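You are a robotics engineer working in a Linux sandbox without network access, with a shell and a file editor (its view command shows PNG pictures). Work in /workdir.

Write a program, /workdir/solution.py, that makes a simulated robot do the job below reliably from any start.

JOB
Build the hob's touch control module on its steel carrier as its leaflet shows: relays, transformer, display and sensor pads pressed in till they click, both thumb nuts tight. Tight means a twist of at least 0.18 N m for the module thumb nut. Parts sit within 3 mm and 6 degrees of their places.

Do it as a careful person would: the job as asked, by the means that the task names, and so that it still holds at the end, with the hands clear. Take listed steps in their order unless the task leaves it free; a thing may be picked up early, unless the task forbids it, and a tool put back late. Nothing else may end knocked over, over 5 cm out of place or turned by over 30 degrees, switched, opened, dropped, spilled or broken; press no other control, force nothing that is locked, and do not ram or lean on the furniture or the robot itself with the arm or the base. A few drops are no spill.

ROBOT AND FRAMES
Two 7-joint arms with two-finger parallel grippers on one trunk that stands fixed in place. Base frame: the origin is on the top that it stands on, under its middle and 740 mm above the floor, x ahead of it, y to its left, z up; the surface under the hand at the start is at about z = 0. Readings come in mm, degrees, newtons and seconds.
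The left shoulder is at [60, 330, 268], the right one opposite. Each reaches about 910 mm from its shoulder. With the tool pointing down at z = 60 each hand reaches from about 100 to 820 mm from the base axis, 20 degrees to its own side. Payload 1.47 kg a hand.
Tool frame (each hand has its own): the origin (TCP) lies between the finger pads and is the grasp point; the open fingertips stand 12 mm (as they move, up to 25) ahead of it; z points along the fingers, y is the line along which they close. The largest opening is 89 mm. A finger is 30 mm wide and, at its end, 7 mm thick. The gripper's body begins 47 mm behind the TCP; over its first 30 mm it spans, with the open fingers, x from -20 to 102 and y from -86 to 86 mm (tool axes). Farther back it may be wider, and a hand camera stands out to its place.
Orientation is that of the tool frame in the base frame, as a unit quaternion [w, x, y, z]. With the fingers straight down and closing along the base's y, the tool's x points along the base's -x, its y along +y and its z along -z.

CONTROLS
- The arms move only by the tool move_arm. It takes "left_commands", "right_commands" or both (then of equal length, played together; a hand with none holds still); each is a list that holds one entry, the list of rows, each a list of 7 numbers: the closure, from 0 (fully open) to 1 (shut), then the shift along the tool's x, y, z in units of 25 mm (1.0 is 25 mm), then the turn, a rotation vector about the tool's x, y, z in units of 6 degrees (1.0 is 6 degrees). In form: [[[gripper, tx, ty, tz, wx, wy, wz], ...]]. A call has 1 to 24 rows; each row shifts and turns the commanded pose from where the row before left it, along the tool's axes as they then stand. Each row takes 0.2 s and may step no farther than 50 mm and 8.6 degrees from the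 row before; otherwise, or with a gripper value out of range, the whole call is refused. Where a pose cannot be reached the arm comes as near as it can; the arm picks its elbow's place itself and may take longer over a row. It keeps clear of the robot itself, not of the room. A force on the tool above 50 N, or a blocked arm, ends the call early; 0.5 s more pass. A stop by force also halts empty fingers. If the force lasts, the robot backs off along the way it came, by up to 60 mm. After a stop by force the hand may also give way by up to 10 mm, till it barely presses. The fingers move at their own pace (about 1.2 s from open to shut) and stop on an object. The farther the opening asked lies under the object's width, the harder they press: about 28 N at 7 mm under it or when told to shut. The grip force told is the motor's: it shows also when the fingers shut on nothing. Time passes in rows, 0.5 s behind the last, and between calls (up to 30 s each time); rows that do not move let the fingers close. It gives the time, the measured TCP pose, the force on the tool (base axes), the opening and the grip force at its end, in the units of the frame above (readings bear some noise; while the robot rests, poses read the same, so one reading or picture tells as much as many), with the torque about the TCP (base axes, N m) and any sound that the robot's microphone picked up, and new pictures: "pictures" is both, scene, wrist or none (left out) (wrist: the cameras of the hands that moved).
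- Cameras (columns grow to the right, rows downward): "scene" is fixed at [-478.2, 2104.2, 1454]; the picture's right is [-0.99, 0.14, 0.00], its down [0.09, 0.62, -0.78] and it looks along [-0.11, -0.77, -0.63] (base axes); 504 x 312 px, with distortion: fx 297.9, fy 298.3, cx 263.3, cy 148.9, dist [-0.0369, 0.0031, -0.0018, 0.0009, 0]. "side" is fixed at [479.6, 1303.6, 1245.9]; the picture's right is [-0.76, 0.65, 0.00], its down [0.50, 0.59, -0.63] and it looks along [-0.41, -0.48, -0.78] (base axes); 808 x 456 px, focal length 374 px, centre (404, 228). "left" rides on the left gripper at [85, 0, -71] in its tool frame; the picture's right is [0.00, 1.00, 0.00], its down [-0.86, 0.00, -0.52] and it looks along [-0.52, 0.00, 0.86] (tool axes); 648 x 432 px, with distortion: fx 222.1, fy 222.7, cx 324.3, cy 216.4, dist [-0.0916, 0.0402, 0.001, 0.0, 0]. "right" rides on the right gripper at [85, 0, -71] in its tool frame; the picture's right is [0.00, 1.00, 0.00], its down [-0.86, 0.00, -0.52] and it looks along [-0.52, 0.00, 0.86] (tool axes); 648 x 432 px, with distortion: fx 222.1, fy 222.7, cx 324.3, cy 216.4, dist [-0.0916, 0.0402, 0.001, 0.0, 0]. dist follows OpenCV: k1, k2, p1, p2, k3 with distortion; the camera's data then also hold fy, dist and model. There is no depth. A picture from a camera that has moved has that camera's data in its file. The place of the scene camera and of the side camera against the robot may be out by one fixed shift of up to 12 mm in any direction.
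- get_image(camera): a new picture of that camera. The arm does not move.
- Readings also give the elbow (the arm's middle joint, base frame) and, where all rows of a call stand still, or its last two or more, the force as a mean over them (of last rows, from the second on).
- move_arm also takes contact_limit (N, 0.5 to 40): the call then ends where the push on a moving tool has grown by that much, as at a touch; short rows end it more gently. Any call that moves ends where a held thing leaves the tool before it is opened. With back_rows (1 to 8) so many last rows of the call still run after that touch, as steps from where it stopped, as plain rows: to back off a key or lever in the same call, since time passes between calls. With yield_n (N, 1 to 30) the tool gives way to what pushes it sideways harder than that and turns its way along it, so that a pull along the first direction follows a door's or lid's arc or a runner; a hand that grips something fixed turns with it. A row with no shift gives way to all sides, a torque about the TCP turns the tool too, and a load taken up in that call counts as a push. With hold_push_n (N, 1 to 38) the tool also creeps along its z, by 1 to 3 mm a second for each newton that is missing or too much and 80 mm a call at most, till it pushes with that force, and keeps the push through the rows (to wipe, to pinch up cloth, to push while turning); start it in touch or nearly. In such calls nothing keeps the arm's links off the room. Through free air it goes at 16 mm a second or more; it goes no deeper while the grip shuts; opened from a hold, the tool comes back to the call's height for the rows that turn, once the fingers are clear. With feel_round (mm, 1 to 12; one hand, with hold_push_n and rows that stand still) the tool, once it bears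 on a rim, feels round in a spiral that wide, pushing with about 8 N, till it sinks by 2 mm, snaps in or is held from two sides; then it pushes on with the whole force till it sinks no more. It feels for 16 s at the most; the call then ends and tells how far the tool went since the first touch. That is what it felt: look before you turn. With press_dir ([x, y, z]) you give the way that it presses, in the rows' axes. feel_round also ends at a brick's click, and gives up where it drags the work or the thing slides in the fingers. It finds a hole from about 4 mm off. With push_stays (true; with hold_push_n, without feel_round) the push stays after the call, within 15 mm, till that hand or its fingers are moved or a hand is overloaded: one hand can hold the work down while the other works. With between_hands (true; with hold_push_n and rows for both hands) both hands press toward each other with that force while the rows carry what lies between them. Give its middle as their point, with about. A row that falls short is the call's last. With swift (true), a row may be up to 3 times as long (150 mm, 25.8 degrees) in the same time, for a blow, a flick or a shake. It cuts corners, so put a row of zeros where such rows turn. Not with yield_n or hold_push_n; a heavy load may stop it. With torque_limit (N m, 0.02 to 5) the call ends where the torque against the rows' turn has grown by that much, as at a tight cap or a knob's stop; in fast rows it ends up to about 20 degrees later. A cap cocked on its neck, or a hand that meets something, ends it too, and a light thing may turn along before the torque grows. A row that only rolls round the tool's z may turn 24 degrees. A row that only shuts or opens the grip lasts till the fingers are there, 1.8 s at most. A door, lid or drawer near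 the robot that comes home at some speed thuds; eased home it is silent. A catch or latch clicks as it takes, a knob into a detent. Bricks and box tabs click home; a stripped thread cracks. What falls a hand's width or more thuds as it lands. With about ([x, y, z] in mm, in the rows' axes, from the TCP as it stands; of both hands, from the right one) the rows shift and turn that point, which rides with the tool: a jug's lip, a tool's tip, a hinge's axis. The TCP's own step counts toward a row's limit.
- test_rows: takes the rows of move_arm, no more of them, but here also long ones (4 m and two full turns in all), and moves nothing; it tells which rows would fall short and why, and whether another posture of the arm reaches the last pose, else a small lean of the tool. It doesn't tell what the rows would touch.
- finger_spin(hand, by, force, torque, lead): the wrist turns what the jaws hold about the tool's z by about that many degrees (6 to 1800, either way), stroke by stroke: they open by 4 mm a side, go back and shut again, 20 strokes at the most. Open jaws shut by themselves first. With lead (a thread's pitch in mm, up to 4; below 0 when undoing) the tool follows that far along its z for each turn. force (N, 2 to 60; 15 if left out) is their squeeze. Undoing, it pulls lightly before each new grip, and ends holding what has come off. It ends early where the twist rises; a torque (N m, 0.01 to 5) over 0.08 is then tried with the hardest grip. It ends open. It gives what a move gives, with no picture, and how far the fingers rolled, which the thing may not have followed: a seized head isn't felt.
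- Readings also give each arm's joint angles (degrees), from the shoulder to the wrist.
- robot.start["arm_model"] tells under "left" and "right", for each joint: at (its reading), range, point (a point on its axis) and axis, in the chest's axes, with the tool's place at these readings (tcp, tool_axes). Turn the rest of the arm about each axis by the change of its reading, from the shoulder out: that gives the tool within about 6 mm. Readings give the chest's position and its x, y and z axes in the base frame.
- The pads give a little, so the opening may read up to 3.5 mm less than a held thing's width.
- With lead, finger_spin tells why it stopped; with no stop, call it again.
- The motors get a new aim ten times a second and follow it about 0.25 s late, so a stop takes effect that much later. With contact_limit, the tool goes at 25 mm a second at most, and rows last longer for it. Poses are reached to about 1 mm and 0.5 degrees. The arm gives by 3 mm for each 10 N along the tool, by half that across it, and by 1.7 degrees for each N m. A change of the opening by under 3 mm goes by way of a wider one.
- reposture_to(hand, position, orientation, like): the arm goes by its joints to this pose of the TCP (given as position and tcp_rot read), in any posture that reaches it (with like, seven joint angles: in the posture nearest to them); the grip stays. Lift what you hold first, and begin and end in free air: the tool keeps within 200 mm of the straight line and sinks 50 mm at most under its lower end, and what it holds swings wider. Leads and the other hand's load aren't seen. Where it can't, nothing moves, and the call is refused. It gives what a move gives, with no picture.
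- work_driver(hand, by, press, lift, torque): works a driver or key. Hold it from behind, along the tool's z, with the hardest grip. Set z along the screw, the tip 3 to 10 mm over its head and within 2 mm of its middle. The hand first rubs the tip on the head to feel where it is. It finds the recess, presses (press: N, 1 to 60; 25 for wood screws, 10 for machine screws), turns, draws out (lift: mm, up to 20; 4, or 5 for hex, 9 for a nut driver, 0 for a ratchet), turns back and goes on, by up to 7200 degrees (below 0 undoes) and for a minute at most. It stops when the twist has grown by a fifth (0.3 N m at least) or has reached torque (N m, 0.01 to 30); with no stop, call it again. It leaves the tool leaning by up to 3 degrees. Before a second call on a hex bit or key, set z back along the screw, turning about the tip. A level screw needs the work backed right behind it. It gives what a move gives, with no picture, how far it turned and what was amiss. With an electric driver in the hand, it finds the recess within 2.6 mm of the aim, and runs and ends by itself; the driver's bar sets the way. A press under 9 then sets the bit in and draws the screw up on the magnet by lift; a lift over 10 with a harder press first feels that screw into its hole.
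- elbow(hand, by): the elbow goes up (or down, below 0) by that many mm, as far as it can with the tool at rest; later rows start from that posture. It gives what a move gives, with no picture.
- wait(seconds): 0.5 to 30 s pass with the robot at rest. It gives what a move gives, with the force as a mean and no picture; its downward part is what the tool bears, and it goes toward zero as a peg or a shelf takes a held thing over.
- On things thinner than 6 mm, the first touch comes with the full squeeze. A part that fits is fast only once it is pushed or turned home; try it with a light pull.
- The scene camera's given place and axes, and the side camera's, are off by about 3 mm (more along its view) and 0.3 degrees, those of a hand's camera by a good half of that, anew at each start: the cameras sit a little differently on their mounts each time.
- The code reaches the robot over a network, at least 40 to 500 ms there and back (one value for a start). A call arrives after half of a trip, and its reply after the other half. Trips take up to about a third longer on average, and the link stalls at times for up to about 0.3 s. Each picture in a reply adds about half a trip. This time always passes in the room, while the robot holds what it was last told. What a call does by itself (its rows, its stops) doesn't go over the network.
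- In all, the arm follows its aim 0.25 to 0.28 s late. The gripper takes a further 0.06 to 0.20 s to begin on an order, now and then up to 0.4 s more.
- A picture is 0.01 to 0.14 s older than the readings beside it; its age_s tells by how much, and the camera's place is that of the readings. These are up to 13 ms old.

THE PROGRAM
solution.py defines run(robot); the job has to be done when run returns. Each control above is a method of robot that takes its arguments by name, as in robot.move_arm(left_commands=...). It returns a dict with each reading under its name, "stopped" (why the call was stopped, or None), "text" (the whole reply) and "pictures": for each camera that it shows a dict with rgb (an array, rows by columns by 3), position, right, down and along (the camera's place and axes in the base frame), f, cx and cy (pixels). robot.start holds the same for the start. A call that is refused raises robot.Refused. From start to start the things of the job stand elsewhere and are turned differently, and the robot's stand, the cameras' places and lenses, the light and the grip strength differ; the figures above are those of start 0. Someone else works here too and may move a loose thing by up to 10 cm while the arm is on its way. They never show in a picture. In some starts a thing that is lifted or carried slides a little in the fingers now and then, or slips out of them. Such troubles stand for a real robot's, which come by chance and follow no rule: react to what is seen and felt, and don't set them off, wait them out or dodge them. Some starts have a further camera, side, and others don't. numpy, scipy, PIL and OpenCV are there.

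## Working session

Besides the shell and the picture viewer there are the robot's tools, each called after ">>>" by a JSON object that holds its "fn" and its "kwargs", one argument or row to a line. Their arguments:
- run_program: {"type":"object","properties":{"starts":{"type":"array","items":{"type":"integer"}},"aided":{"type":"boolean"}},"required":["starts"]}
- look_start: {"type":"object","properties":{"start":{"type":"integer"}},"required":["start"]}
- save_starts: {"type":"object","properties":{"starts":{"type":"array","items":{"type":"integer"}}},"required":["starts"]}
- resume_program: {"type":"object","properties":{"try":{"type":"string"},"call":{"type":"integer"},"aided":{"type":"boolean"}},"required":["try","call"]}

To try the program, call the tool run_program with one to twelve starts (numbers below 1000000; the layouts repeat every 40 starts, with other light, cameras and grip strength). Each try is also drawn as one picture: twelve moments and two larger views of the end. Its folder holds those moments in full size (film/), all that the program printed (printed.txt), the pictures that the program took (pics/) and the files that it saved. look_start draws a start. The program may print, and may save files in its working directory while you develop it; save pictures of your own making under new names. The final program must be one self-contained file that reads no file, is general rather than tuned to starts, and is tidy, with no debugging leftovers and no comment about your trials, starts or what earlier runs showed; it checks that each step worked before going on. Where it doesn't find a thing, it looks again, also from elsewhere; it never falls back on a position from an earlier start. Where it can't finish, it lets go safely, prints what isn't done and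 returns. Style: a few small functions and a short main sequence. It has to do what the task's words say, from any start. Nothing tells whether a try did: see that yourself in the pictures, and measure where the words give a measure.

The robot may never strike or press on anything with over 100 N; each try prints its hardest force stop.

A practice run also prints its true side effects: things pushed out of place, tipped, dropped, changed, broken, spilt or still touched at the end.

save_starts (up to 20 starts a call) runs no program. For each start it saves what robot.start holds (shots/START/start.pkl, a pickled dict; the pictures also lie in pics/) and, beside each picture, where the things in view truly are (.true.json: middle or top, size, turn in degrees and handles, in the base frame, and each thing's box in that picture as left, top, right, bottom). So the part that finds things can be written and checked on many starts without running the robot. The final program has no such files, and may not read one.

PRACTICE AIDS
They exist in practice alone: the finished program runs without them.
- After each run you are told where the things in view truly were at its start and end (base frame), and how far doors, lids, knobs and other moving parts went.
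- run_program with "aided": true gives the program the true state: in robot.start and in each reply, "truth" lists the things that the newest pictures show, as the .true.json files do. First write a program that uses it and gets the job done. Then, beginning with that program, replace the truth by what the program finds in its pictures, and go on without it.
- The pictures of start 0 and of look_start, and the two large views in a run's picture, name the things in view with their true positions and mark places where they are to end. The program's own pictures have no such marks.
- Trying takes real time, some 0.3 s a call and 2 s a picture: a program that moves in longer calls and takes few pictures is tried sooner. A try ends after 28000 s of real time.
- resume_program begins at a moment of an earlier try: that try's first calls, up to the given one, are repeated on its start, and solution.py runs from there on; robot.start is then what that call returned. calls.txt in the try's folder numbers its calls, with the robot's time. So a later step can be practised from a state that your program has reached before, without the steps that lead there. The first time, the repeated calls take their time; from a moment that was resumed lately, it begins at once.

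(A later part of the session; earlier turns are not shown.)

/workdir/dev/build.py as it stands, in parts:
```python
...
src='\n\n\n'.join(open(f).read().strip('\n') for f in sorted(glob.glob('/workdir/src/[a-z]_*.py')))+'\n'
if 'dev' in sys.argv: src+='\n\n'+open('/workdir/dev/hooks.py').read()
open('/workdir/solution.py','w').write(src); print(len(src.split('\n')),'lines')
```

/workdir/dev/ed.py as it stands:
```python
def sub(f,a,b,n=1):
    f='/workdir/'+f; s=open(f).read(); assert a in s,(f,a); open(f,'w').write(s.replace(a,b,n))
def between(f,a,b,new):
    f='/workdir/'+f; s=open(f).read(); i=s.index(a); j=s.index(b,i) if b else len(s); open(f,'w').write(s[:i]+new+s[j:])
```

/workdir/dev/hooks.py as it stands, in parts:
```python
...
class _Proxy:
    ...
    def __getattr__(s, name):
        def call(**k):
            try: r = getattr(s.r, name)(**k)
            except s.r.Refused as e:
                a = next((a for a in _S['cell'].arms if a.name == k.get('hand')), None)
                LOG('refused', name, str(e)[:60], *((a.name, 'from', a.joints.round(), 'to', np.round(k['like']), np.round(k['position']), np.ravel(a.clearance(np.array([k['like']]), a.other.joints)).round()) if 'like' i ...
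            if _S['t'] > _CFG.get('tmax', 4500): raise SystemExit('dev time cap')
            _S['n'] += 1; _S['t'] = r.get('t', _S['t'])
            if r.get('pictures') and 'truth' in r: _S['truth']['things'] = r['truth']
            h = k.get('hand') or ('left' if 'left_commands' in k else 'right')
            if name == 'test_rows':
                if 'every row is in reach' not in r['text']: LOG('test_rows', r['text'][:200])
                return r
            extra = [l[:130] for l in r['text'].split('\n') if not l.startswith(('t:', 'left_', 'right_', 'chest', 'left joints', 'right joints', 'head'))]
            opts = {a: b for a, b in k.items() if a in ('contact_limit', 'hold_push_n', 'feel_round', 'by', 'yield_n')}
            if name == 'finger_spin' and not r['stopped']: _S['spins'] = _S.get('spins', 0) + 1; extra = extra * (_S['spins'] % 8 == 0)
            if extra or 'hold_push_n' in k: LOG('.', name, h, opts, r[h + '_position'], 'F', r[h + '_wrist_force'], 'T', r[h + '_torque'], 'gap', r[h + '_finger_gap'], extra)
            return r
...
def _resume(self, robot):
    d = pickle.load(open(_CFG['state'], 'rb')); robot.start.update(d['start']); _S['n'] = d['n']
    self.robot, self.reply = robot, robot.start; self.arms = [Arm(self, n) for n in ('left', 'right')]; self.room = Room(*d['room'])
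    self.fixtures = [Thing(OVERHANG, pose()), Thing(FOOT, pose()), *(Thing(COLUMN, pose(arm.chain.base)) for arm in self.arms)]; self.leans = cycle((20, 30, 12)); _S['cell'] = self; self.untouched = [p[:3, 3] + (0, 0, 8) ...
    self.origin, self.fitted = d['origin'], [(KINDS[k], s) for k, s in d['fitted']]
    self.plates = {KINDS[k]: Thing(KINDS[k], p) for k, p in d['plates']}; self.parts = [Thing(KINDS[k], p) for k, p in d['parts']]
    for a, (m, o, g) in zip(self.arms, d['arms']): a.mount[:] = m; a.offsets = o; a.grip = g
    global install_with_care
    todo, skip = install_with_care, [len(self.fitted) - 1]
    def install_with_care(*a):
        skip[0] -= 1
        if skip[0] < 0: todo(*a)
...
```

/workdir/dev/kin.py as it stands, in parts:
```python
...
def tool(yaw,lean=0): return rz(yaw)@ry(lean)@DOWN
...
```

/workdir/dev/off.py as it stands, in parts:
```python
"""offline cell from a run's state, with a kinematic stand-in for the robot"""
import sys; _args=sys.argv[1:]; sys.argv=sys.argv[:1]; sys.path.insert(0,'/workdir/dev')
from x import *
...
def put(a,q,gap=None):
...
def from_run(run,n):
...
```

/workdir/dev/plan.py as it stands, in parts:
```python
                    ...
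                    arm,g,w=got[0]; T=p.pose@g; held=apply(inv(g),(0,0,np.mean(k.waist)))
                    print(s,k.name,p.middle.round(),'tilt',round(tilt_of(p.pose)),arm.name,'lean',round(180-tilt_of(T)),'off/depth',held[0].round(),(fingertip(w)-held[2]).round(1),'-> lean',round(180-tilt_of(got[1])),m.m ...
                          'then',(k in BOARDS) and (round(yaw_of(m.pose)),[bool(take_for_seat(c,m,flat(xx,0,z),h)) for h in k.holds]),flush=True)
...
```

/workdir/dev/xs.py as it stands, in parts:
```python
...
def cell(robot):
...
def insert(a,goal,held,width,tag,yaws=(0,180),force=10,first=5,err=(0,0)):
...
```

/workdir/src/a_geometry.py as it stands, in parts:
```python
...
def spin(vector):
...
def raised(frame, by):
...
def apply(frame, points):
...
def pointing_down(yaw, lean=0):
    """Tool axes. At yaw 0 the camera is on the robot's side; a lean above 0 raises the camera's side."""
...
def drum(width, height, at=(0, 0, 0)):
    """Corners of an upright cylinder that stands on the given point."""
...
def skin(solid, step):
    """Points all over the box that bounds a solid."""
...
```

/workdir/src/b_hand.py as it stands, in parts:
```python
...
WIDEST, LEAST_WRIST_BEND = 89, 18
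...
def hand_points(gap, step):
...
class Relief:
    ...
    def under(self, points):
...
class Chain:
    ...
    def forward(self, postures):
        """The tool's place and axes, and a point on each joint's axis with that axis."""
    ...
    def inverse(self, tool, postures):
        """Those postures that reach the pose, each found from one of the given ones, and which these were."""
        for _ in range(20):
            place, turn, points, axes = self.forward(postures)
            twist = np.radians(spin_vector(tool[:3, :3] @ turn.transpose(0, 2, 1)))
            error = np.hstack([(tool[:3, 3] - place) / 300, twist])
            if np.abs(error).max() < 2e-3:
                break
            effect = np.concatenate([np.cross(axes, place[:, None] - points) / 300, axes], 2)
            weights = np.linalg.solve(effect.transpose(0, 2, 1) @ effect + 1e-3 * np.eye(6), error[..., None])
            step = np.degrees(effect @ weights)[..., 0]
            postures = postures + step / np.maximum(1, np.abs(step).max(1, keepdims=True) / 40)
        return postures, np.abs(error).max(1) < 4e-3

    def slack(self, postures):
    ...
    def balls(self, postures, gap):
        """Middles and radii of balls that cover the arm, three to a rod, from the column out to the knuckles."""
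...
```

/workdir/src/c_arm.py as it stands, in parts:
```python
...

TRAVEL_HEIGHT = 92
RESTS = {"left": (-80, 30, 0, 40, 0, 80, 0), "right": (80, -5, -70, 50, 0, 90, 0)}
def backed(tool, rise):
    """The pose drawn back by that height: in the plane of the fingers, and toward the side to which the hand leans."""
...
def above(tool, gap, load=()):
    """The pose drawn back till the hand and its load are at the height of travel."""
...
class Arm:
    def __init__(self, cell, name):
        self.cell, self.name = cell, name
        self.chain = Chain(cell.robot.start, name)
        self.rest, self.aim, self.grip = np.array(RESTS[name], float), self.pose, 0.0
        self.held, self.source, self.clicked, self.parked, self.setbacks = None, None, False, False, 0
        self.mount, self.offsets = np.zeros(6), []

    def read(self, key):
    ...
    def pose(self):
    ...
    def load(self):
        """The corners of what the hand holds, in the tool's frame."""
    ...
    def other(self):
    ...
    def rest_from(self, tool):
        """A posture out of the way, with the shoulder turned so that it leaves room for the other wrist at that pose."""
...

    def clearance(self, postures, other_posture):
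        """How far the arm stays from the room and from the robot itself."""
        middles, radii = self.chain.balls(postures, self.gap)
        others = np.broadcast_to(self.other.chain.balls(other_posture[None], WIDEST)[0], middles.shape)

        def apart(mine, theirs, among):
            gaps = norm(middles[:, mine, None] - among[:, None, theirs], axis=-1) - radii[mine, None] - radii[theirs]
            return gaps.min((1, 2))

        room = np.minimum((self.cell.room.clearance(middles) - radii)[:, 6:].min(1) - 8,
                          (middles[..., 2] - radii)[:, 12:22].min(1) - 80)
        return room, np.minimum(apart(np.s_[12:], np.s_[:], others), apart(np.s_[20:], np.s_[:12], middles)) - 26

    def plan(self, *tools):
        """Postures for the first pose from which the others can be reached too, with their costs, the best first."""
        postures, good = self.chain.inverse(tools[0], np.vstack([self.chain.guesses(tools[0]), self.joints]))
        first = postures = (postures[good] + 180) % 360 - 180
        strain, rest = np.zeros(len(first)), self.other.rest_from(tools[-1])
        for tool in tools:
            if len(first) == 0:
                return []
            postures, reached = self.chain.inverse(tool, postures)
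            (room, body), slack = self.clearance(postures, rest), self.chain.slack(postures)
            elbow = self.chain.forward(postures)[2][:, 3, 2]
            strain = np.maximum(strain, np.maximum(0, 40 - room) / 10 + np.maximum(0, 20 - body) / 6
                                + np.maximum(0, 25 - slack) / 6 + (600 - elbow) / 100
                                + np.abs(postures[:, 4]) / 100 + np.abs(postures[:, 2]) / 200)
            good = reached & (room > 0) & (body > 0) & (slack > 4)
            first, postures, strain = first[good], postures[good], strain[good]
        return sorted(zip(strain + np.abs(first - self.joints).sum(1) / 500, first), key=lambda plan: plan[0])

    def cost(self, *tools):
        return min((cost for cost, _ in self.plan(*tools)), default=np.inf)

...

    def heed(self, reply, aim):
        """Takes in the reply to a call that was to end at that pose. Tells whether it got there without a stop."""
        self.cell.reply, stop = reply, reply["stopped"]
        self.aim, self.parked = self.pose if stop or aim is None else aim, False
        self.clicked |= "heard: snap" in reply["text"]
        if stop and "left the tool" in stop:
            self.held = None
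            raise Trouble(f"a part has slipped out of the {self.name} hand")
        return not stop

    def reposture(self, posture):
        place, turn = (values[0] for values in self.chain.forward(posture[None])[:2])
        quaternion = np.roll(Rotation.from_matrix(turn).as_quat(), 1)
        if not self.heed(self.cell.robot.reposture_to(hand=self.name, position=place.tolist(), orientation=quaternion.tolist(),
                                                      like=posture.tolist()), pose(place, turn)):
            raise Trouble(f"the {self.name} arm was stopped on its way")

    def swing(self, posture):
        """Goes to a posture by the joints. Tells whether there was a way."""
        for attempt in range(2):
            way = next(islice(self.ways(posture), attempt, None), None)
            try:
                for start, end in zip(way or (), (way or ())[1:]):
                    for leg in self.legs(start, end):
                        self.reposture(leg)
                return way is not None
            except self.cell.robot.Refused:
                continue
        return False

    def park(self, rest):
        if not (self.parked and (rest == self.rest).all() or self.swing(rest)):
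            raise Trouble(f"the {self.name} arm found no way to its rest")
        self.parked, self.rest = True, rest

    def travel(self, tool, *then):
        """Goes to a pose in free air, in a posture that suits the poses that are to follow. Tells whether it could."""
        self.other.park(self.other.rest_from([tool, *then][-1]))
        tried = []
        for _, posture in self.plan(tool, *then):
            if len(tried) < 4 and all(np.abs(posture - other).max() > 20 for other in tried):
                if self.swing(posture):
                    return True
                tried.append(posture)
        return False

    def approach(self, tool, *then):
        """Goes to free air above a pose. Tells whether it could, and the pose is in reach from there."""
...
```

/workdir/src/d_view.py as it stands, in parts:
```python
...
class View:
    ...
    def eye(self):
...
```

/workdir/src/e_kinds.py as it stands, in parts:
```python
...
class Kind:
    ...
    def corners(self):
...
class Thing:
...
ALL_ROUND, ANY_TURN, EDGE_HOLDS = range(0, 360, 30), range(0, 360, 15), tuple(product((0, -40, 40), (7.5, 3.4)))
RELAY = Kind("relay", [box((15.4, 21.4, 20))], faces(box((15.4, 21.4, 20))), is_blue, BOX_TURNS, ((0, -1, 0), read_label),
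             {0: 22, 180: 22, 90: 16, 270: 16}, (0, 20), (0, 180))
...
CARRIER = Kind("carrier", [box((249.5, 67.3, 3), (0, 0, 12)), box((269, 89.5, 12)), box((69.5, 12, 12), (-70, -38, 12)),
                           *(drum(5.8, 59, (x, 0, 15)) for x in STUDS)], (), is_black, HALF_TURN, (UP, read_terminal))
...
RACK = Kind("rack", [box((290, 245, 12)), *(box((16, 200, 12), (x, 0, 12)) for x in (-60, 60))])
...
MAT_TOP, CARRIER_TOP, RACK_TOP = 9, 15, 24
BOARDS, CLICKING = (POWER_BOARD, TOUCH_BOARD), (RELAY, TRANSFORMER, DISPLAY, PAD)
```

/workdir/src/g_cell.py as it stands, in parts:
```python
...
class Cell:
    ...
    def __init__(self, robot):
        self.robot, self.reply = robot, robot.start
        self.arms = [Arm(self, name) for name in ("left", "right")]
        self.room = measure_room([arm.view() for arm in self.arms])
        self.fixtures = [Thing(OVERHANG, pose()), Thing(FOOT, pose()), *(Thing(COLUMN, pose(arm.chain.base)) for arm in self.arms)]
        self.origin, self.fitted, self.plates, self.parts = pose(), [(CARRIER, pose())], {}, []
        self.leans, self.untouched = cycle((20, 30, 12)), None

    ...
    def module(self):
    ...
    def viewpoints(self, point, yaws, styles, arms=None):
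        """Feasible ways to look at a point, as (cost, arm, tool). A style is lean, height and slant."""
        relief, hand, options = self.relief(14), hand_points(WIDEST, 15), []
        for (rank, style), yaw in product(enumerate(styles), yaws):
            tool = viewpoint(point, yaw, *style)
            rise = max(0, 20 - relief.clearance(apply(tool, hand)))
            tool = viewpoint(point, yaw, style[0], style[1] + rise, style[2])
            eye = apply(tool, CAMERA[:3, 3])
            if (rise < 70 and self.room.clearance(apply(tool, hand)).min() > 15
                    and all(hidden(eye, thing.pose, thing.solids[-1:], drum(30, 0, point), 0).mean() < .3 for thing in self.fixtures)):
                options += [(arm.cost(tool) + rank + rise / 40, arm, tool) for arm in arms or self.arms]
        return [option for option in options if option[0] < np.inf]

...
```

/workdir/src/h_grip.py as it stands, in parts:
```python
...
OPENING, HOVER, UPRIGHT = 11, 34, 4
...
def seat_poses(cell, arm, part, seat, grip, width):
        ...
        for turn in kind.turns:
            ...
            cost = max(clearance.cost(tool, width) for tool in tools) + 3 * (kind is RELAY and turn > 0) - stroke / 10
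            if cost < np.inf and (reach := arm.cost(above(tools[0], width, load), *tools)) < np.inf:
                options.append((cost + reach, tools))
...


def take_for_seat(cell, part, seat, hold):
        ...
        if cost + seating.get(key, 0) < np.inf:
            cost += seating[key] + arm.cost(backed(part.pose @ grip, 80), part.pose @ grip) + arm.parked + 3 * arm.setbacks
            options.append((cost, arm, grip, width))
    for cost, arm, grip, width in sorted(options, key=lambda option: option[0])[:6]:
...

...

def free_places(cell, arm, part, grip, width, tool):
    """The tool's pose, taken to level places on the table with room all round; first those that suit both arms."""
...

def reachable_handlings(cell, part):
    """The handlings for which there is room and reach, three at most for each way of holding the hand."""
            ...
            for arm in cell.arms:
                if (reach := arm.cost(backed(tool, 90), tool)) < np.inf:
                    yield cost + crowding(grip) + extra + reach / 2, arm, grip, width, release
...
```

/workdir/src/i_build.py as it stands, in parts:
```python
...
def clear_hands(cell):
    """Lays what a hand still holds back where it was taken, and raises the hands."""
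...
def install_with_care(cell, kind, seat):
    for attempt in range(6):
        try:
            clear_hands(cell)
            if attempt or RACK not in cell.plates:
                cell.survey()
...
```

```bash
cd /workdir; for r in runs/04[23]_start* runs/039_start* runs/032_start*; do echo "$r: $(awk '/> install +(power|touch) board/{b=1} /=== DONE/{b=0} b&&/> push_home/{p=1; printf "| "} p&&/feel_round/{printf "feel "} p&&/< push_home/{p=0; printf "%s ", $5}' $r/log.txt)"; done; cat src/f_find.py
```

```text
runs/042_start11: | True 
runs/042_start29: | True 
runs/042_start7: | True 
runs/042_start9: | True 
runs/043_start1: | True | True 
runs/043_start10: | feel True | feel False | feel False | feel False | feel False | feel False | feel False 
runs/043_start11: | True 
runs/043_start29: | True 
runs/043_start31: | True | feel True 
runs/043_start32: | True | feel True 
runs/043_start37: | True | feel True 
runs/043_start4: | feel True 
runs/043_start5: | True | feel True 
runs/043_start6: | True 
runs/043_start7: 
runs/043_start9: 
runs/039_start1: | True | True 
runs/039_start10: | feel False | True | feel True 
runs/039_start11: 
runs/039_start14: | True | True 
runs/039_start25: | feel True | True 
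runs/039_start29: 
runs/039_start3: | True | True 
runs/039_start31: | True 
runs/039_start32: | True 
runs/039_start37: | True 
runs/039_start7: 
runs/039_start9: 
runs/032_start0: | True | True 
runs/032_start16: | True | True 
runs/032_start18: | True | feel True 
runs/032_start2: | True | feel True 
runs/032_start27: | True | feel True 
runs/032_start28: | True | True 
runs/032_start3: | True | feel True 
runs/032_start30: | True | True 
runs/032_start35: | True | True 
runs/032_start36: | True | True 
runs/032_start38: | True | True 
runs/032_start4: | True | True 
# ---------------------------------------------------------------- finding things in pictures

def chart(low, high, z, cell):
    """A level grid of points."""
    x, y = np.meshgrid(np.arange(low[0], high[0], cell), np.arange(low[1], high[1], cell), indexing="ij")
    return np.stack([x, y, np.full(x.shape, float(z))], -1)


def patches(mask):
    """The connected patches of a mask, the largest first."""
    labels = cv2.connectedComponents(mask.astype(np.uint8))[1]
    return [labels == label for label in np.argsort(-np.bincount(labels.ravel())[1:]) + 1]


def votes(views, masks, usable, points):
    """For each point, how many views show it within their mask, and how many show it at all."""
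    return (sum(view.pick(mask & free, points) > .5 for view, mask, free in zip(views, masks, usable)),
            sum(view.pick(free, points) > .5 for view, free in zip(views, usable)))


def measure_room(views):
    points = chart((0, -900), (700, 400), 0, 3)
    wood = opened(votes(views, [view.where(is_wood) for view in views], [view.clear for view in views], points)[0], 5)
    return Room(np.percentile(np.where(wood, points[..., 1], 0).min(1)[wood.any(1)], 25),
                np.percentile(np.where(wood, points[..., 0], 0).max(0)[wood.any(0)], 60))


def facing(thing, eye):
    """How squarely the thing's marked face looks at the eye."""
    return thing.pose[:3, :3] @ thing.kind.mark[0] @ (eye - thing.middle) / norm(eye - thing.middle)


def marked(views, thing):
    """How plainly the mark shows where it would be on the thing, from 0 to 1; None where no view can tell."""
    views = [view for view in views if thing.kind.mark and facing(thing, view.eye) > .45
             and view.shows(apply(thing.pose, [thing.kind.middle]))[0]]
    if not views:
        return None
    view = max(views, key=lambda view: facing(thing, view.eye) ** 2 / norm(view.eye - thing.middle))
    return np.clip(thing.kind.mark[1](lambda points: view.pick(view.tones, apply(thing.pose, [points]))[0]), 0, 1)


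def belief(views, thing):
    reading = marked(views, thing)
    return .4 if reading is None else reading


def plate_guesses(views, kind, level, low, high):
    """Poses on that level at which the first solid of a big flat thing covers its colour best."""
    (length, width, _), top = np.ptp(kind.solids[0], axis=0), kind.solids[0][:, 2].max()
    points, pattern = chart(low, high, level + top, 3), chart((-180, -180), (181, 181), 0, 3)
    coloured, seen = votes(views, [view.where(kind.colour) for view in views], [view.clear for view in views], points)
    share, options = (coloured / np.maximum(seen, 1)).astype(np.float32), []
    for yaw in range(0, 180, 3):
        outside = (np.abs(apply(flat(0, 0, 0, -yaw), pattern)[..., :2]) - (length / 2, width / 2)).max(-1)
        inner, border = outside < 0, (outside > 0) & (outside < 12)
        match = cv2.filter2D(share, -1, inner / inner.sum() - .5 * border / border.sum(), borderType=cv2.BORDER_CONSTANT)
        options.append((match.max(), flat(*points.reshape(-1, 3)[match.argmax(), :2], level, yaw)))
    return [frame for match, frame in sorted(options, key=lambda option: -option[0])[:5] if match > .2]


def find_plate(views, kind, levels, low, high):
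    """A big flat thing that stands on one of these levels; None if there is none."""
    fits = []
    for level in levels:
        for frame, twin in product(plate_guesses(views, kind, level, low, high), kind.twins):
            near = sorted(views, key=lambda view: norm(view.eye - frame[:3, 3]) / (view.shows(frame[None, :3, 3])[0] + .1))[:4]
            place, share = fit(near, Thing(kind, frame).turned(twin).pose, kind.outlines, (4, 4, 0, 0, 0, 2), (6, 4, 2.5, 1.5))
            if share > .15:
                fits.append((share + belief(near, Thing(kind, place)) / 4, Thing(kind, place)))
        if any(score > .7 for score, _ in fits):
            break
    return max(fits, key=lambda result: result[0], default=(0, None))[1]


def tangents(view, mask, usable, middle, reach=34):
    """Planes from the camera that touch the mask's patch at that point, as rows of outward normal and offset."""
    sight, pixel = (middle - view.eye) / norm(middle - view.eye), view.project(middle)
    ways = drum(2, 0) @ Rotation.align_vectors(sight, UP)[0].as_matrix().T
    window = usable & view.covered(pose(middle), [reach * ways], 1)
    rims = cv2.findContours((mask & window).astype(np.uint8), cv2.RETR_EXTERNAL, cv2.CHAIN_APPROX_NONE)[0]
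    rims = [rim[:, 0] for rim in rims if cv2.pointPolygonTest(rim, pixel.tolist(), True) > -4]
    if not rims:
        return np.zeros((0, 4))
    rim = np.vstack(rims)
    rays = view.rays(rim)
    slopes = rays @ ways.T / (rays @ sight)[:, None]
    normals = ways - slopes.max(0)[:, None] * sight
    normals /= norm(normals, axis=1, keepdims=True)
    columns, rows = rim[slopes.argmax(0)].T
    return np.c_[normals, normals @ view.eye][cv2.erode(window.astype(np.uint8), np.ones((5, 5)))[rows, columns] > 0]


def between_planes(kind, planes):
    """Guesses at how the part may lie so that it touches the planes: (mean miss, thing, whether it lies flat)."""
    normals, offsets, corners = planes[:, :3], planes[:, 3], kind.corners - kind.middle

    def room(turns):
        return offsets - (normals @ turns @ corners.T).max(-1)

    def misses(values):
        return np.r_[room(spin(values[3:]) @ turn) - normals @ values[:3], values[3:] / 10]

    def guess(place, turn, lies_flat):
        miss = np.sqrt(np.log1p((room(turn) - normals @ place) ** 2).mean())
        return miss, Thing(kind, pose(place, turn) @ pose(-kind.middle)), lies_flat

    for lying in ((0, 0), (45, 0), (90, 0), (135, 0), (180, 0), (0, 90)):
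        turns = spin(np.outer(np.arange(144) * 5, UP)) @ spin((*lying, 0))
        heights = np.repeat((0, MAT_TOP), 72) - (corners @ turns[0, 2]).min()
        left = room(turns) - np.outer(heights, normals[:, 2])
        places = left @ np.linalg.pinv(normals[:, :2]).T
        best = np.abs(left - places @ normals[:, :2].T).sum(1).argmin()
        place, turn = np.r_[places[best], heights[best]], turns[best]
        if sum(lying) % 90 == 0:
            yield guess(place, turn, True)
        values = least_squares(misses, np.r_[place, 0, 0, 0], loss="cauchy", x_scale=(1, 1, 1, 4, 4, 4), max_nfev=20).x
        yield guess(values[:3], spin(values[3:]) @ turn, False)


def identify(views, usable, cells):
    """Guesses at what stands on these points, and how; the best first."""
    middle, guesses = cells.mean(0), []
    near = sorted(zip(views, usable), key=lambda pair: norm(pair[0].eye - middle))
    near = [(view, free) for view, free in near if view.pick(free, cells[None]).mean() > .7][:5]
    blue, yellow = (np.mean([view.pick(view.where(test), cells[None]) for view, _ in near] or 0)
                    for test in (is_blue, is_yellow))
    for kind in [RELAY] if blue > .3 else [NUT] if yellow > .8 else [NUT, TRANSFORMER] if yellow > .1 else [PAD, SPACER, DISPLAY]:
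        planes = [tangents(view, view.foreground & view.where(kind.colour) | view.black & (kind in (TRANSFORMER, DISPLAY)),
                           free, middle) for view, free in near]
        if sum(len(some) > 8 for some in planes) >= 2:
            guesses += between_planes(kind, np.vstack(planes))
    return sorted(guesses, key=lambda guess: guess[0])


def find_parts(views, room, low, high, others, share):
    """For each small thing within the bounds, a list of guesses. It must show in that share of the views."""
    points, found = chart(low, high, MAT_TOP + 2.5, 1.5), []
    usable = [view.clear & (room.clearance(view.ground) > 3) & (view.ground[..., 0] > -55) for view in views]

    def explain(thing):
        for view, free in zip(views, usable):
            free &= ~view.covered(thing.pose, thing.solids, 2)

    def unexplained():
        taken, seen = votes(views, [view.foreground for view in views], usable, points)
        return [points[patch] for patch in patches(opened((taken >= 2) & (taken >= share * seen), 3))]

    for thing in others:
        explain(thing)
    for _ in range(2):
        for cells in unexplained():
            guesses = identify(views, usable, cells) if 30 < len(cells) < 1500 else []
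            if guesses and guesses[0][0] < 1.4:
                found.append(guesses)
                explain(guesses[0][1])
    return found + [[(0, Thing(Kind("something", [np.vstack([cells * (1, 1, 0), cells + (0, 0, 14)])]), pose()), False)]
                    for cells in unexplained() if len(cells) > 20]


def sharpen(views, guesses, neighbours):
    """Fits the guesses to the edges. Gives the best one, its share of fitting outline, and its lead over other ways of lying."""
    options = []
    for miss, thing, lies_flat in guesses:
        if miss < guesses[0][0] + .7:
            kind, slack = thing.kind, (1.5, 1.5, .6, 0, 0, 5) if lies_flat else (1.5, 1.5, 1.5, 6, 6, 6)
            thing = max((thing.turned(twin) for twin in kind.twins), key=lambda twin: belief(views, twin))
            frame, share = fit(views, thing.pose @ pose(kind.middle), [solid - kind.middle for solid in kind.outlines],
                               slack, (4, 3, 2, 1.5, 1.5), blockers=neighbours)
            thing = max((Thing(kind, frame @ pose(-kind.middle)).turned(twin) for twin in kind.twins),
                        key=lambda twin: belief(views, twin))
            options.append((share + .08 * lies_flat + .12 * belief(views, thing), share, thing))
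    score, share, best = max(options, key=lambda option: option[0])
    rivals = [other for other, _, thing in options
              if thing.kind is not best.kind or abs(abs(thing.pose[2, 2]) - abs(best.pose[2, 2])) > .2]
    return best, share, score - max(rivals, default=0)
```

```bash
cd /workdir; python - <<'EOF'
import re,glob,numpy as np
for f in sorted(glob.glob('runs/04[23]_*/log.txt')+glob.glob('runs/03[29]_*/log.txt')):
    L=open(f).read().split('\n'); b=False
    for i,l in enumerate(L):
        if '> install' in l: b='board' in l; name=l.split('install')[1].split()[0]
        if b and '> push_home' in l:
            t=np.array(re.search(r'\[([^\]]*)\]',l).group(1).split(),float); ps=[]; feel=False
            for m in L[i+1:i+9]:
                if '< push_home' in m: ok=m.split()[4]; break
                g=re.search(r'\} \[([^\]]*)\]',m)
                if g: ps.append(np.array(g.group(1).split(','),float)); feel|='feel_round' in m
            if feel and ok=='True':
                c,s=np.cos(np.radians(t[4])),np.sin(np.radians(t[4])); R=np.array([[c,s,0],[-s,c,0],[0,0,1]])
                print(f[5:17],name,[(R@(p-t[:3])).round(1).tolist() for p in (ps[0],ps[1],ps[-1])])
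EOF
```

```text
032_start18/ touch [[-0.8, -0.4, 18.1], [0.3, 0.2, 0.5], [0.3, 0.2, 0.5]]
032_start2/l touch [[-0.9, 0.1, 16.2], [-2.7, 1.9, -0.2], [-2.7, 1.9, -0.2]]
032_start27/ touch [[0.0, 0.2, 16.4], [1.8, 1.1, 0.5], [1.8, 1.1, 0.5]]
032_start3/l touch [[0.9, -0.3, 17.5], [-1.4, 0.8, 0.1], [-1.4, 0.8, 0.1]]
039_start10/ touch [[-0.2, -0.2, 16.5], [1.7, 0.9, 0.2], [1.7, 0.9, 0.2]]
039_start25/ power [[-0.6, 0.8, 49.2], [-0.2, -0.5, 0.8], [-0.0, -0.4, 0.8]]
043_start10/ power [[0.1, -1.1, 49.2], [-0.3, -0.8, -0.1], [-0.3, -0.8, -0.1]]
043_start31/ touch [[0.2, -0.4, 15.9], [4.2, 0.6, -1.4], [4.2, 0.6, -1.4]]
043_start32/ touch [[-0.3, -0.3, 17.2], [0.1, -0.6, 0.5], [-0.2, -0.3, 0.5]]
043_start37/ touch [[0.2, -0.1, 16.1], [-1.0, 0.2, -1.6], [-1.0, 0.2, -1.6]]
043_start4/l power [[0.2, -0.2, 49.8], [0.6, -0.6, 2.4], [0.7, -0.8, 2.1]]
043_start5/l touch [[0.5, 0.1, 16.6], [0.0, -1.1, 0.0], [0.0, -1.1, 0.0]]
```

```bash
cd /workdir/dev; cat > /tmp/e1.py <<'EOF'
from ed import *
f='src/c_arm.py'
sub(f,'''    def clearance(self, postures, other_posture):
        """How far the arm stays from the room and from the robot itself."""
        middles, radii = self.chain.balls(postures, self.gap)''','''    def clearance(self, postures, gap, other_posture):
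        """How far the arm stays from the room and from the robot itself."""
        middles, radii = self.chain.balls(postures, gap)''')
sub(f,'''    def plan(self, *tools):
        """Postures for the first pose from which the others can be reached too, with their costs, the best first."""''','''    def plan(self, gap, *tools):
        """Postures for the first pose from which the others can be reached too, with their costs, the best first.

        The robot refuses to touch itself, so the margin for that may shrink when a step has to be tried again.
        """''')
sub(f,"self.clearance(postures, rest), self","self.clearance(postures, gap, rest), self")
sub(f,"(body > 0) & (slack > 4)","(body > -2 * self.cell.retries) & (slack > 4)")
between(f,"    def cost(self, *tools):","    def heed(",'''    def cost(self, gap, *tools):
        return min((cost for cost, _ in self.plan(gap, *tools)), default=np.inf)

    def margins(self, postures):
        """By how much the arm, the hand and its load keep clear of everything, each with its margin taken off."""
        place, turn = self.chain.forward(postures)[:2]
        hand = place[:, None] + np.vstack([hand_points(round(self.gap), 100), self.extent]) @ turn.transpose(0, 2, 1)
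        room, body = self.clearance(postures, self.gap, self.other.joints)
        columns = [norm((hand[:, -len(self.extent):] - arm.chain.base)[..., :2], axis=-1).min(1) for arm in self.cell.arms]
        return np.stack([room - 10, body - 4, self.cell.room.clearance(hand).min(1) - 20, np.minimum(*columns) - 70,
                         hand[..., 2].min(1) - TRAVEL_HEIGHT, self.chain.slack(postures) - 3], 1)

    def level_ways(self, start, end):
        """Ways in short legs on which the tool neither rises nor swings, the straightest first."""
        places, turns = self.chain.forward(np.array([start, end]))[:2]
        count = int(max(norm(places[1] - places[0]) / CARRYING_LEG, np.abs(end - start).max() / 45)) + 2
        postures, tools = np.linspace(start, end, count), np.tile(np.eye(4), (count, 1, 1))
        turn = self.chain.forward(postures)[1]
        tools[:, :3, :3] = spin(np.degrees(np.cross(turn[..., 2], np.linspace(*turns[..., 2], count)))) @ turn
        for rise, bow in product((5, 20, 45), (0, 40, -40, 80, 130)):
            tools[:, :3, 3] = np.linspace(*places, count) + np.outer(np.sin(np.linspace(0, np.pi, count)), (bow, 0, rise))
            way, reached = self.chain.inverse(tools, postures)
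            if reached.all() and np.abs(np.diff(way, axis=0)).max() < 60:
                yield list(way)

    def ways(self, end):
        """Series of postures that lead to the given one through free air, the simplest first. A load is carried level."""
        start, chance = self.joints, self.cell.chance
        least = np.minimum(self.margins(np.array([start, end])).min(0) - 2, 0)

        def free(*way):
            postures = np.vstack([np.linspace(a, b, int(np.abs(b - a).max() / 4) + 4) for a, b in zip(way, way[1:])])
            return all((self.margins(some) >= least).all() for some in (postures[::-6], postures))

        if self.held:
            yield from islice((way for way in self.level_ways(start, end) if free(*way)), 1)
        for spread in np.linspace(0, 35, 200):
            between = start + (end - start) * chance.uniform(.2, .8) + chance.normal(size=7) * spread
            if free(*(way := [start, between, end] if spread else [start, end])):
                yield way
        trees = [[start]], [[end]]
        for order in (1, -1) * 800:
            own, opposite = trees[::order]
            goal = chance.uniform(np.minimum(start, end) - 50, np.maximum(start, end) + 50)
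            branch = min(own, key=lambda branch: norm(branch[-1] - goal))
            posture = branch[-1] + (goal - branch[-1]) * chance.uniform(.2, 1) ** 2
            if free(branch[-1], posture):
                own.append([*branch, posture])
                rest = min(opposite, key=lambda branch: norm(branch[-1] - posture))
                if free(posture, rest[-1]):
                    yield [*branch, posture, *rest[::-1]][::order]

    def legs(self, start, end):
        """Cuts a move of the joints into legs on which the tool keeps near the straight line; short ones for a load."""
        places = self.chain.forward(np.linspace(start, end, 15))[0]
        bulge = norm(places - np.linspace(places[0], places[-1], 15), axis=1).max()
        too_long = self.held and norm(np.diff(places, axis=0), axis=1).sum() > 1.6 * CARRYING_LEG
        if bulge < 130 and places[:, 2].min() > min(places[0, 2], places[-1, 2]) - 30 and not too_long:
            return [end]
        return self.legs(start, (start + end) / 2) + self.legs((start + end) / 2, end)

''')
sub(f,"TRAVEL_HEIGHT = 92","TRAVEL_HEIGHT, CARRYING_LEG = 92, 70")
sub(f,"for attempt in range(2):\n            way","for attempt in range(3):\n            way")
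sub(f,"self.plan(tool, *then):","self.plan(self.gap, tool, *then):")
f='src/b_hand.py'
sub(f,"tool[:3, :3] @ turn.transpose(0, 2, 1)))\n            error = np.hstack([(tool[:3, 3] - place)","tool[..., :3, :3] @ turn.transpose(0, 2, 1)))\n            error = np.hstack([(tool[..., :3, 3] - place)")
sub(f,'"""Those postures that reach the pose, each found from one of the given ones, and which these were."""','"""From each of the postures, one that reaches the pose (or its own of several), and whether it does."""')
f='src/g_cell.py'
sub(f,"arm.cost(tool) + rank","arm.cost(WIDEST, tool) + rank")
sub(f,"self.leans, self.untouched = cycle((20, 30, 12)), None","self.leans, self.chance, self.untouched, self.retries = cycle((20, 30, 12)), np.random.default_rng(0), None, 0")
f='src/h_grip.py'
sub(f,"arm.cost(above(tools[0], width, load), *tools)","arm.cost(width + OPENING, above(tools[0], width, load), *tools)")
sub(f,'''            cost += seating[key] + arm.cost(backed(part.pose @ grip, 80), part.pose @ grip) + arm.parked + 3 * arm.setbacks
            options.append((cost, arm, grip, width))''','''            reach = arm.cost(width + OPENING, backed(part.pose @ grip, 80), part.pose @ grip)
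            options.append((cost + seating[key] + reach + arm.parked + 3 * arm.setbacks, arm, grip, width))''')
sub(f,"arm.cost(backed(tool, 90), tool)","arm.cost(width + OPENING, backed(tool, 90), tool)")
between(f,"def free_places(","def reachable_handlings",'''def free_frames(cell, part, footprint):
    """Level places on the table, in no order, with room all round that footprint."""
    relief, frames = cell.relief(9, part), []
    spots = cell.chance.uniform((160, cell.room.wall + 130, 0), (cell.room.front - 70, 260, 0), (2000, 3))
    around = relief.under(spots[:, None] + np.vstack([drum(size, 0) for size in (0, 25, 50, 70)]))
    spots[:, 2] = around[:, 0]
    spots = spots[(np.ptp(around, axis=1) == 0) & (around[:, 0] <= (CARRIER_TOP if part.kind in BOARDS else MAT_TOP))
                  & np.all([norm(spots - arm.chain.base, axis=1) > 205 for arm in cell.arms], 0)]
    relief = cell.relief(18, part)
    for turn in (flat(0, 0, 0, yaw) for yaw in ANY_TURN):
        points = spots[:, None] + apply(turn, footprint)
        frames += [pose(spot) @ turn for spot in spots[(relief.clearance(points) > -.5) & (cell.room.clearance(points).min(1) > 20)]]
    return cell.chance.permutation(frames)


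def free_places(cell, arm, part, grip, width, tool):
    """The tool's pose, taken to free places; first those that suit both arms and leave room round the module."""
    relief, hand, options = cell.relief(9, part), apply(tool, hand_points(width + OPENING, 8)), []
    for frame in free_frames(cell, part, apply(tool @ inv(grip), skin(part.kind.corners, 15)) * (1, 1, 0)):
        points = apply(frame, hand)
        if relief.clearance(points) > -.5 and cell.room.clearance(points).min() > 20:
            if (cost := arm.cost(width + OPENING, backed(frame @ tool, 95), frame @ tool)) < np.inf:
                cost += min(9, *(arm.other.cost(width, frame @ pose((0, 0, 25), pointing_down(turn))) for turn in (0, 180))) / 2
                cost += max(0, 100 - (np.abs(apply(inv(cell.origin), frame[:3, 3])[:2]) - CARRIER.corners.max(0)[:2]).max()) / 40
            options.append((cost, frame @ tool))
            if len(options) > 150 or sum(cost < np.inf for cost, _ in options) > 11:
                break
    return [tool for cost, tool in sorted(options, key=lambda option: option[0]) if cost < np.inf]


''')
f='src/i_build.py'
sub(f,'''    for attempt in range(6):
        try:
            clear_hands(cell)
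            if attempt or RACK''','''    for cell.retries in range(6):
        try:
            clear_hands(cell)
            if cell.retries or RACK''')
sub('dev/hooks.py',"a.clearance(np.array([k['like']]), a.other.joints)","a.clearance(np.array([k['like']]), a.gap, a.other.joints)")
sub('dev/hooks.py',"self.leans = cycle((20, 30, 12));","self.leans = cycle((20, 30, 12)); self.chance = np.random.default_rng(0); self.retries = 0;")
EOF
python /tmp/e1.py 2>&1 || PYTHONPATH=. python /tmp/e1.py
cat > /tmp/t11.py <<'EOF'
import sys; sys.path.insert(0,'/workdir/dev')
from off import *
c=from_run('043_start11',1); L,Rr=c.arms
part=Thing(RELAY,flat(38.4,-231.9,0,-137.6))
cost,arm,grip,width,rel=min(islice(reachable_handlings(c,part),8),key=lambda o:o[0])
T=part.pose@grip; put(L,L.rest_from(T))
c.reply['right_finger_gap']=16; Rr.held=Thing(RELAY,inv(grip)); A=above(T,16,Rr.load)
q=Rr.plan(16,A,T)[0][1]; put(Rr,q)
P=free_places(c,Rr,part,grip,width,rel); print(len(P))
for goal in [Rr.rest]*4+[Rr.plan(16,above(p,16,Rr.load),p)[0][1] for p in P[:6]]:
    t0=time.time(); w=next(Rr.ways(goal),None); print(w and len(w), f'{time.time()-t0:.1f}', w and Rr.chain.forward(np.array(w))[0].round().tolist())
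EOF
python /tmp/t11.py
```

```text
Traceback (most recent call last):
  File "/tmp/e1.py", line 1, in <module>
    from ed import *
ModuleNotFoundError: No module named 'ed'
12
17 2.5 [[10.0, -201.0, 128.0], [-8.0, -179.0, 151.0], [-146.0, -180.0, 186.0], [-196.0, -64.0, 476.0], [-109.0, -95.0, 632.0], [-120.0, -79.0, 687.0], [-128.0, -128.0, 818.0], [-372.0, -178.0, 693.0], [-313.0, -109.0, 698.0], [188.0, -182.0, 955.0], [372.0, 0.0, 405.0], [132.0, 35.0, 346.0], [131.0, 20.0, 327.0], [128.0, -24.0, 344.0], [295.0, 48.0, 597.0], [386.0, -8.0, 576.0], [528.0, -284.0, 713.0]]
13 1.8 [[10.0, -201.0, 128.0], [-146.0, -203.0, 147.0], [-184.0, -196.0, 160.0], [-222.0, -134.0, 227.0], [-232.0, -122.0, 255.0], [-275.0, -119.0, 314.0], [-151.0, -48.0, 740.0], [88.0, -129.0, 909.0], [106.0, 116.0, 711.0], [156.0, 130.0, 695.0], [371.0, 5.0, 662.0], [467.0, -47.0, 640.0], [528.0, -284.0, 713.0]]
10 2.5 [[10.0, -201.0, 128.0], [-5.0, -179.0, 144.0], [-22.0, -160.0, 159.0], [-130.0, -100.0, 219.0], [-279.0, -203.0, 881.0], [95.0, -135.0, 1028.0], [125.0, 5.0, 598.0], [312.0, -6.0, 576.0], [533.0, -250.0, 685.0], [528.0, -284.0, 713.0]]
6 1.7 [[10.0, -201.0, 128.0], [-213.0, -152.0, 338.0], [-196.0, -58.0, 373.0], [-187.0, -408.0, 727.0], [285.0, -88.0, 880.0], [528.0, -284.0, 713.0]]
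None 15.3 None
19 7.6 [[10.0, -201.0, 128.0], [-42.0, -194.0, 186.0], [-115.0, -188.0, 264.0], [-217.0, -53.0, 351.0], [-280.0, -141.0, 484.0], [-291.0, -124.0, 538.0], [-406.0, -111.0, 526.0], [-377.0, -121.0, 620.0], [-210.0, -319.0, 829.0], [-205.0, -286.0, 828.0], [344.0, -193.0, 678.0], [305.0, -117.0, 550.0], [186.0, -114.0, 524.0], [183.0, -170.0, 445.0], [178.0, -155.0, 444.0], [121.0, 53.0, 266.0], [220.0, 4.0, 156.0], [291.0, -27.0, 134.0], [261.0, 62.0, 128.0]]
None 16.4 None
24 11.4 [[10.0, -201.0, 128.0], [-11.0, -190.0, 142.0], [-17.0, -258.0, 144.0], [-180.0, -388.0, 222.0], [-239.0, -354.0, 260.0], [-298.0, -194.0, 320.0], [-384.0, -271.0, 396.0], [-404.0, -278.0, 350.0], [-422.0, -268.0, 422.0], [-332.0, -224.0, 507.0], [-296.0, -145.0, 548.0], [-265.0, -186.0, 578.0], [-10.0, -207.0, 637.0], [10.0, -214.0, 644.0], [281.0, -8.0, 558.0], [180.0, 122.0, 507.0], [188.0, 94.0, 496.0], [156.0, 130.0, 459.0], [153.0, 138.0, 479.0], [238.0, 212.0, 353.0], [290.0, 203.0, 424.0], [370.0, 112.0, 450.0], [379.0, 68.0, 225.0], [283.0, 96.0, 128.0]]
27 5.5 [[10.0, -201.0, 128.0], [-8.0, -184.0, 137.0], [-20.0, -173.0, 139.0], [-23.0, -161.0, 144.0], [-241.0, -152.0, 191.0], [-222.0, -137.0, 154.0], [-218.0, -136.0, 154.0], [-232.0, -115.0, 165.0], [-272.0, -98.0, 257.0], [-276.0, -119.0, 260.0], [-186.0, -319.0, 206.0], [-117.0, -458.0, 229.0], [-100.0, -467.0, 203.0], [-141.0, -428.0, 210.0], [-166.0, -371.0, 236.0], [-159.0, -373.0, 239.0], [-122.0, -209.0, 193.0], [-117.0, -204.0, 192.0], [-116.0, -186.0, 204.0], [-99.0, -172.0, 220.0], [-78.0, -160.0, 224.0], [-64.0, -189.0, 177.0], [-0.0, -155.0, 183.0], [121.0, -80.0, 230.0], [147.0, -43.0, 165.0], [200.0, 43.0, 192.0], [222.0, 46.0, 128.0]]
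17 5.8 [[10.0, -201.0, 128.0], [-244.0, -261.0, 650.0], [-461.0, -258.0, 321.0], [-449.0, -82.0, 439.0], [-414.0, 4.0, 430.0], [-473.0, -40.0, 452.0], [-451.0, -40.0, 696.0], [-346.0, -13.0, 801.0], [114.0, -128.0, 1034.0], [234.0, -142.0, 866.0], [197.0, -101.0, 833.0], [140.0, 104.0, 732.0], [146.0, 134.0, 689.0], [147.0, 160.0, 656.0], [242.0, 216.0, 444.0], [280.0, 187.0, 444.0], [318.0, 147.0, 128.0]]
```

```bash
cd /workdir/dev; cat > /tmp/e2.py <<'EOF'
from ed import *
f='src/c_arm.py'
between(f,"        for spread in np.linspace(0, 35, 200):","    def legs(",'''        exits, entries = ([way for way in self.ascents(posture) if len(way) == 1 or free(*way)] for posture in (start, end))
        for spread, count in zip(np.linspace(0, 40, 8), (1, 30, 30, 30, 30, 30, 30, 30)):
            for (out, back), _ in product(product(exits, entries), range(count)):
                between = out[-1] + (back[-1] - out[-1]) * chance.uniform(.2, .8) + chance.normal(size=7) * spread
                way = [out[-1], between, back[-1]] if spread else [out[-1], back[-1]]
                if free(*way):
                    yield [*out[:-1], *way, *back[-2::-1]]

    def ascents(self, posture):
        """Ways that lead straight up from a posture, from no way at all to a long one."""
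        way, tool = [posture], pose(*(values[0] for values in self.chain.forward(posture[None])[:2]))
        for rise in (80, 160, 240):
            yield way
            way = [*way, self.chain.inverse(raised(tool, rise), way[-1][None])[0][0]]
        yield way

''')
EOF
PYTHONPATH=. python /tmp/e2.py; python /tmp/t11.py
```

```text
12
None 2.3 None
None 2.9 None
None 2.7 None
None 3.0 None
None 4.6 None
None 5.1 None
None 5.5 None
None 3.9 None
None 3.9 None
None 4.9 None
```

```bash
cd /workdir/dev; cat > /tmp/t11b.py <<'EOF'
import sys; sys.path.insert(0,'/workdir/dev')
from off import *
c=from_run('043_start11',1); L,Rr=c.arms
part=Thing(RELAY,flat(38.4,-231.9,0,-137.6))
cost,arm,grip,width,rel=min(islice(reachable_handlings(c,part),8),key=lambda o:o[0])
T=part.pose@grip; put(L,L.rest_from(T))
c.reply['right_finger_gap']=16; Rr.held=Thing(RELAY,inv(grip)); A=above(T,16,Rr.load)
q=Rr.plan(16,A,T)[0][1]; put(Rr,q); print(Rr.chain.limits.T)
np.set_printoptions(precision=0)
w=list(Rr.ascents(q))[-1]
for p in w: print(p, Rr.margins(p[None]), Rr.chain.forward(p[None])[2][0,[3,5]].ravel())
for d in ((40,0,0),(40,0,20),(30,-20,20)):
  p=q; print(d)
  for i in range(1,7):
    p=Rr.chain.inverse(pose(np.multiply(d,i))@A,p[None])[0][0]; print(p, Rr.margins(p[None]), Rr.chain.forward(p[None])[2][0,[3,5]].ravel())
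EOF
python /tmp/t11b.py
```

```text
[[-175. -116. -175.   -3. -175.   18. -175.]
 [ 175.  118.  175.  181.  175.  178.  175.]]
[121. -28.   0. 161.  -6.  81.  -8.] [[15. 62.  8. 48.  6. 17.]] [ 107. -407.  551.  -51. -149.  374.]
[121. -36.   1. 152.  -6.  98. -10.] [[-12.  57.   8.  48.  86.  26.]] [ 127. -440.  536.  -53. -150.  453.]
[121. -38.   1. 140.  -6. 112. -11.] [[-20.  74.   8.  48. 166.  38.]] [ 132. -449.  531.  -55. -151.  533.]
[121. -36.   1. 126.  -6. 124. -12.] [[-13. 119.   8.  48. 246.  51.]] [ 127. -442.  535.  -56. -152.  613.]
(40, 0, 0)
[117. -33.  -3. 164. -12.  82. -12.] [[ -7.  43. -18.  40.   6.  14.]] [ 115. -430.  543.  -16. -152.  373.]
[112. -37.  -8. 167. -19.  83. -17.] [[-28.  34.  -4.  46.   6.  11.]] [ 117. -451.  534.   18. -155.  372.]
[107. -40. -12. 168. -26.  83. -22.] [[-44.  35.  30.  64.   6.  10.]] [ 113. -467.  526.   52. -158.  371.]
[101. -40. -17. 168. -34.  82. -27.] [[-52.  40.  49.  91.   6.  10.]] [ 105. -476.  523.   86. -161.  369.]
[ 96. -39. -22. 168. -41.  79. -32.] [[-51.  52.  63. 120.   6.  10.]] [  96. -476.  525.  120. -163.  367.]
[ 92. -37. -28. 165. -48.  76. -37.] [[-41.  60.  87. 152.   6.  13.]] [  89. -467.  531.  155. -164.  365.]
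(40, 0, 20)
[117. -36.  -3. 162. -12.  87. -13.] [[-17.  43. -18.  40.  26.  16.]] [ 122. -442.  537.  -17. -153.  393.]
[113. -42.  -7. 162. -18.  92. -18.] [[-45.  29.  -4.  46.  46.  16.]] [ 128. -471.  521.   17. -156.  412.]
[109. -46. -11. 161. -24.  96. -25.] [[-66.  15.  30.  64.  66.  17.]] [ 128. -493.  507.   50. -160.  430.]
[106. -49. -16. 159. -31.  99. -31.] [[-79.  14.  51.  91.  86.  19.]] [ 124. -507.  498.   82. -162.  448.]
[103. -50. -20. 156. -37. 101. -37.] [[-85.  27.  77. 120. 106.  22.]] [ 120. -514.  494.  115. -164.  465.]
[100. -50. -24. 152. -42. 102. -43.] [[-85.  51. 109. 152. 126.  26.]] [ 116. -515.  494.  147. -165.  482.]
(30, -20, 20)
[120. -39.  -1. 165.  -9.  89. -11.] [[-27.  28.   4.  21.  26.  13.]] [ 133. -455.  528.  -24. -171.  393.]
[118. -51.  -3. 167. -12.  98. -14.] [[-67.   1.  22.   2.  46.  11.]] [ 152. -500.  494.    2. -194.  413.]
[115. -62.  -5. 168. -16. 107. -19.] [[-100.  -31.   51.   -1.   66.   10.]] [ 164. -539.  453.   27. -216.  432.]
[113. -71.  -7. 167. -21. 116. -24.] [[-122.  -66.   83.    8.   86.   11.]] [ 168. -568.  411.   51. -239.  450.]
[111. -79. -10. 166. -26. 125. -29.] [[-135.  -85.  117.   26.  106.   12.]] [ 168. -586.  374.   74. -262.  468.]
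[110. -85. -13. 163. -33. 132. -35.] [[-140.  -63.  151.   53.  126.   15.]] [ 170. -596.  344.   96. -284.  486.]
```

```bash
cd /workdir/dev; cat > /tmp/e3.py <<'EOF'
from ed import *
f='src/c_arm.py'
between(f,"    def ways(self, end):","    def legs(",'''    def ways(self, end):
        """Series of postures that lead to the given one through free air, the simplest first.

        A load is carried level where it can be. Out of a tight spot the arm goes back along its trail.
        """
        out, chance = [self.joints], self.cell.chance
        least = np.minimum(self.margins(np.array([out[0], end])).min(0) - 2, 0)

        def free(*way, leeway=0):
            postures = np.vstack([np.linspace(a, b, int(np.abs(b - a).max() / 4) + 4) for a, b in zip(way, way[1:])])
            return all((self.margins(some) >= least - leeway).all() for some in (postures[::-6], postures))

        if self.held:
            yield from islice((way for way in self.level_ways(out[0], end) if free(*way)), 1)
        for earlier in [*self.trail[:-30:-1], end]:
            for spread in np.linspace(0, 40, 300 if len(out) == 1 else 60):
                between = out[-1] + (end - out[-1]) * chance.uniform(.2, .8) + chance.normal(size=7) * spread
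                if free(out[-1], *(rest := [between, end] if spread else [end])):
                    yield out + rest
            if not free(out[-1], earlier, leeway=6):
                return
            out = [*out, earlier]

''')
sub(f,"self.mount, self.offsets = np.zeros(6), []","self.mount, self.offsets, self.trail = np.zeros(6), [], []")
sub(f,"        quaternion = np.roll(Rotation.from_matrix(turn).as_quat(), 1)\n","        quaternion = np.roll(Rotation.from_matrix(turn).as_quat(), 1)\n        self.trail.append(self.joints)\n")
sub(f,"self.parked, self.rest = True, rest","self.parked, self.rest, self.trail = True, rest, []")
EOF
PYTHONPATH=. python /tmp/e3.py
cat >> off.py <<'EOF'
def fake(c,verbose=False):
    def rep(hand,position,orientation,like):
        a=next(a for a in c.arms if a.name==hand); put(a,like); c.calls+=1; c.reply.update(stopped=None,text='')
        if verbose: print('   ',hand,np.round(position),np.round(like))
        return c.reply
    c.calls=0; c.robot.reposture_to=rep; c.robot.test_rows=lambda **k:dict(text='every row is in reach')
EOF
cat > /tmp/t11.py <<'EOF'
import sys; sys.path.insert(0,'/workdir/dev')
from off import *
c=from_run('043_start11',1); L,Rr=c.arms; fake(c,True)
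part=Thing(RELAY,flat(38.4,-231.9,0,-137.6))
cost,arm,grip,width,rel=min(islice(reachable_handlings(c,part),8),key=lambda o:o[0])
T=part.pose@grip
for P in (pose((77.3,-163.8,149.6),pointing_down(-120,-10)),pose((33.2,-219.5,54.7),pointing_down(-68,-20))):
    t0=time.time(); print(L.travel(above(P,89),P),time.time()-t0)
P=pose((-38.8,-231.2,149.6),pointing_down(0,-10)); print(P[:3,2],P[:3,0]); t0=time.time(); print(Rr.travel(P),time.time()-t0)
c.reply['right_finger_gap']=27; print(Rr.approach(T))
c.reply['right_finger_gap']=16; Rr.held=Thing(RELAY,inv(grip))
P=free_places(c,Rr,part,grip,width,rel); t0=time.time(); print(Rr.approach(P[0]),time.time()-t0)
EOF
python /tmp/t11.py
```

```text
    right [ 528. -284.  713.] [ 80.  -5. -70.  50.   0.  90.   0.]
    left [448. 465. 444.] [-26. -17.  23. 106. -30.  88.  88.]
    left [452.  58. 261.] [ -1.  -3.  43. 117. -18.  64. 119.]
    left [  77. -164.  150.] [ 25.  11.  62. 127.  -6.  40. 151.]
True 1.0064914226531982
    left [463. -26. 246.] [-31.  18.  84. 114. -41.  58. -25.]
    left [  29. -208.  114.] [  28.   39.   74.  122.  -70.   48. -105.]
True 1.198815107345581
[ 0.17  0.   -0.98] [-0.98  0.   -0.17]
    left [402.  11. 197.] [ -2.  25.  64. 105. -41.  87. -77.]
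    left [385. 256. 362.] [-31.  11.  55.  88. -11. 126. -49.]
    left [493. 627. 394.] [-55.  20.  27.  64.  -5. 103. -25.]
    left [178. 996. 510.] [-80.  30.   0.  40.   0.  80.   0.]
False 5.362126588821411
False
    right [ 533. -279.  650.] [ 78. -19. -49.  70. -24.  85.   6.]
    right [ 534. -274.  586.] [ 74. -22. -44.  82. -29.  83.   3.]
    right [ 529. -268.  522.] [ 68. -22. -40.  93. -30.  81.  -3.]
    right [ 516. -263.  458.] [ 63. -22. -35. 103. -32.  79.  -9.]
    right [ 493. -258.  393.] [ 58. -21. -30. 112. -33.  79. -15.]
    right [ 461. -253.  328.] [ 53. -21. -24. 122. -34.  78. -21.]
    right [ 421. -248.  261.] [ 49. -19. -18. 132. -33.  76. -25.]
    right [ 374. -243.  195.] [ 46. -16. -11. 141. -32.  74. -30.]
    right [ 324. -237.  128.] [ 43. -11.  -3. 148. -29.  70. -34.]
True 0.16097617149353027
```

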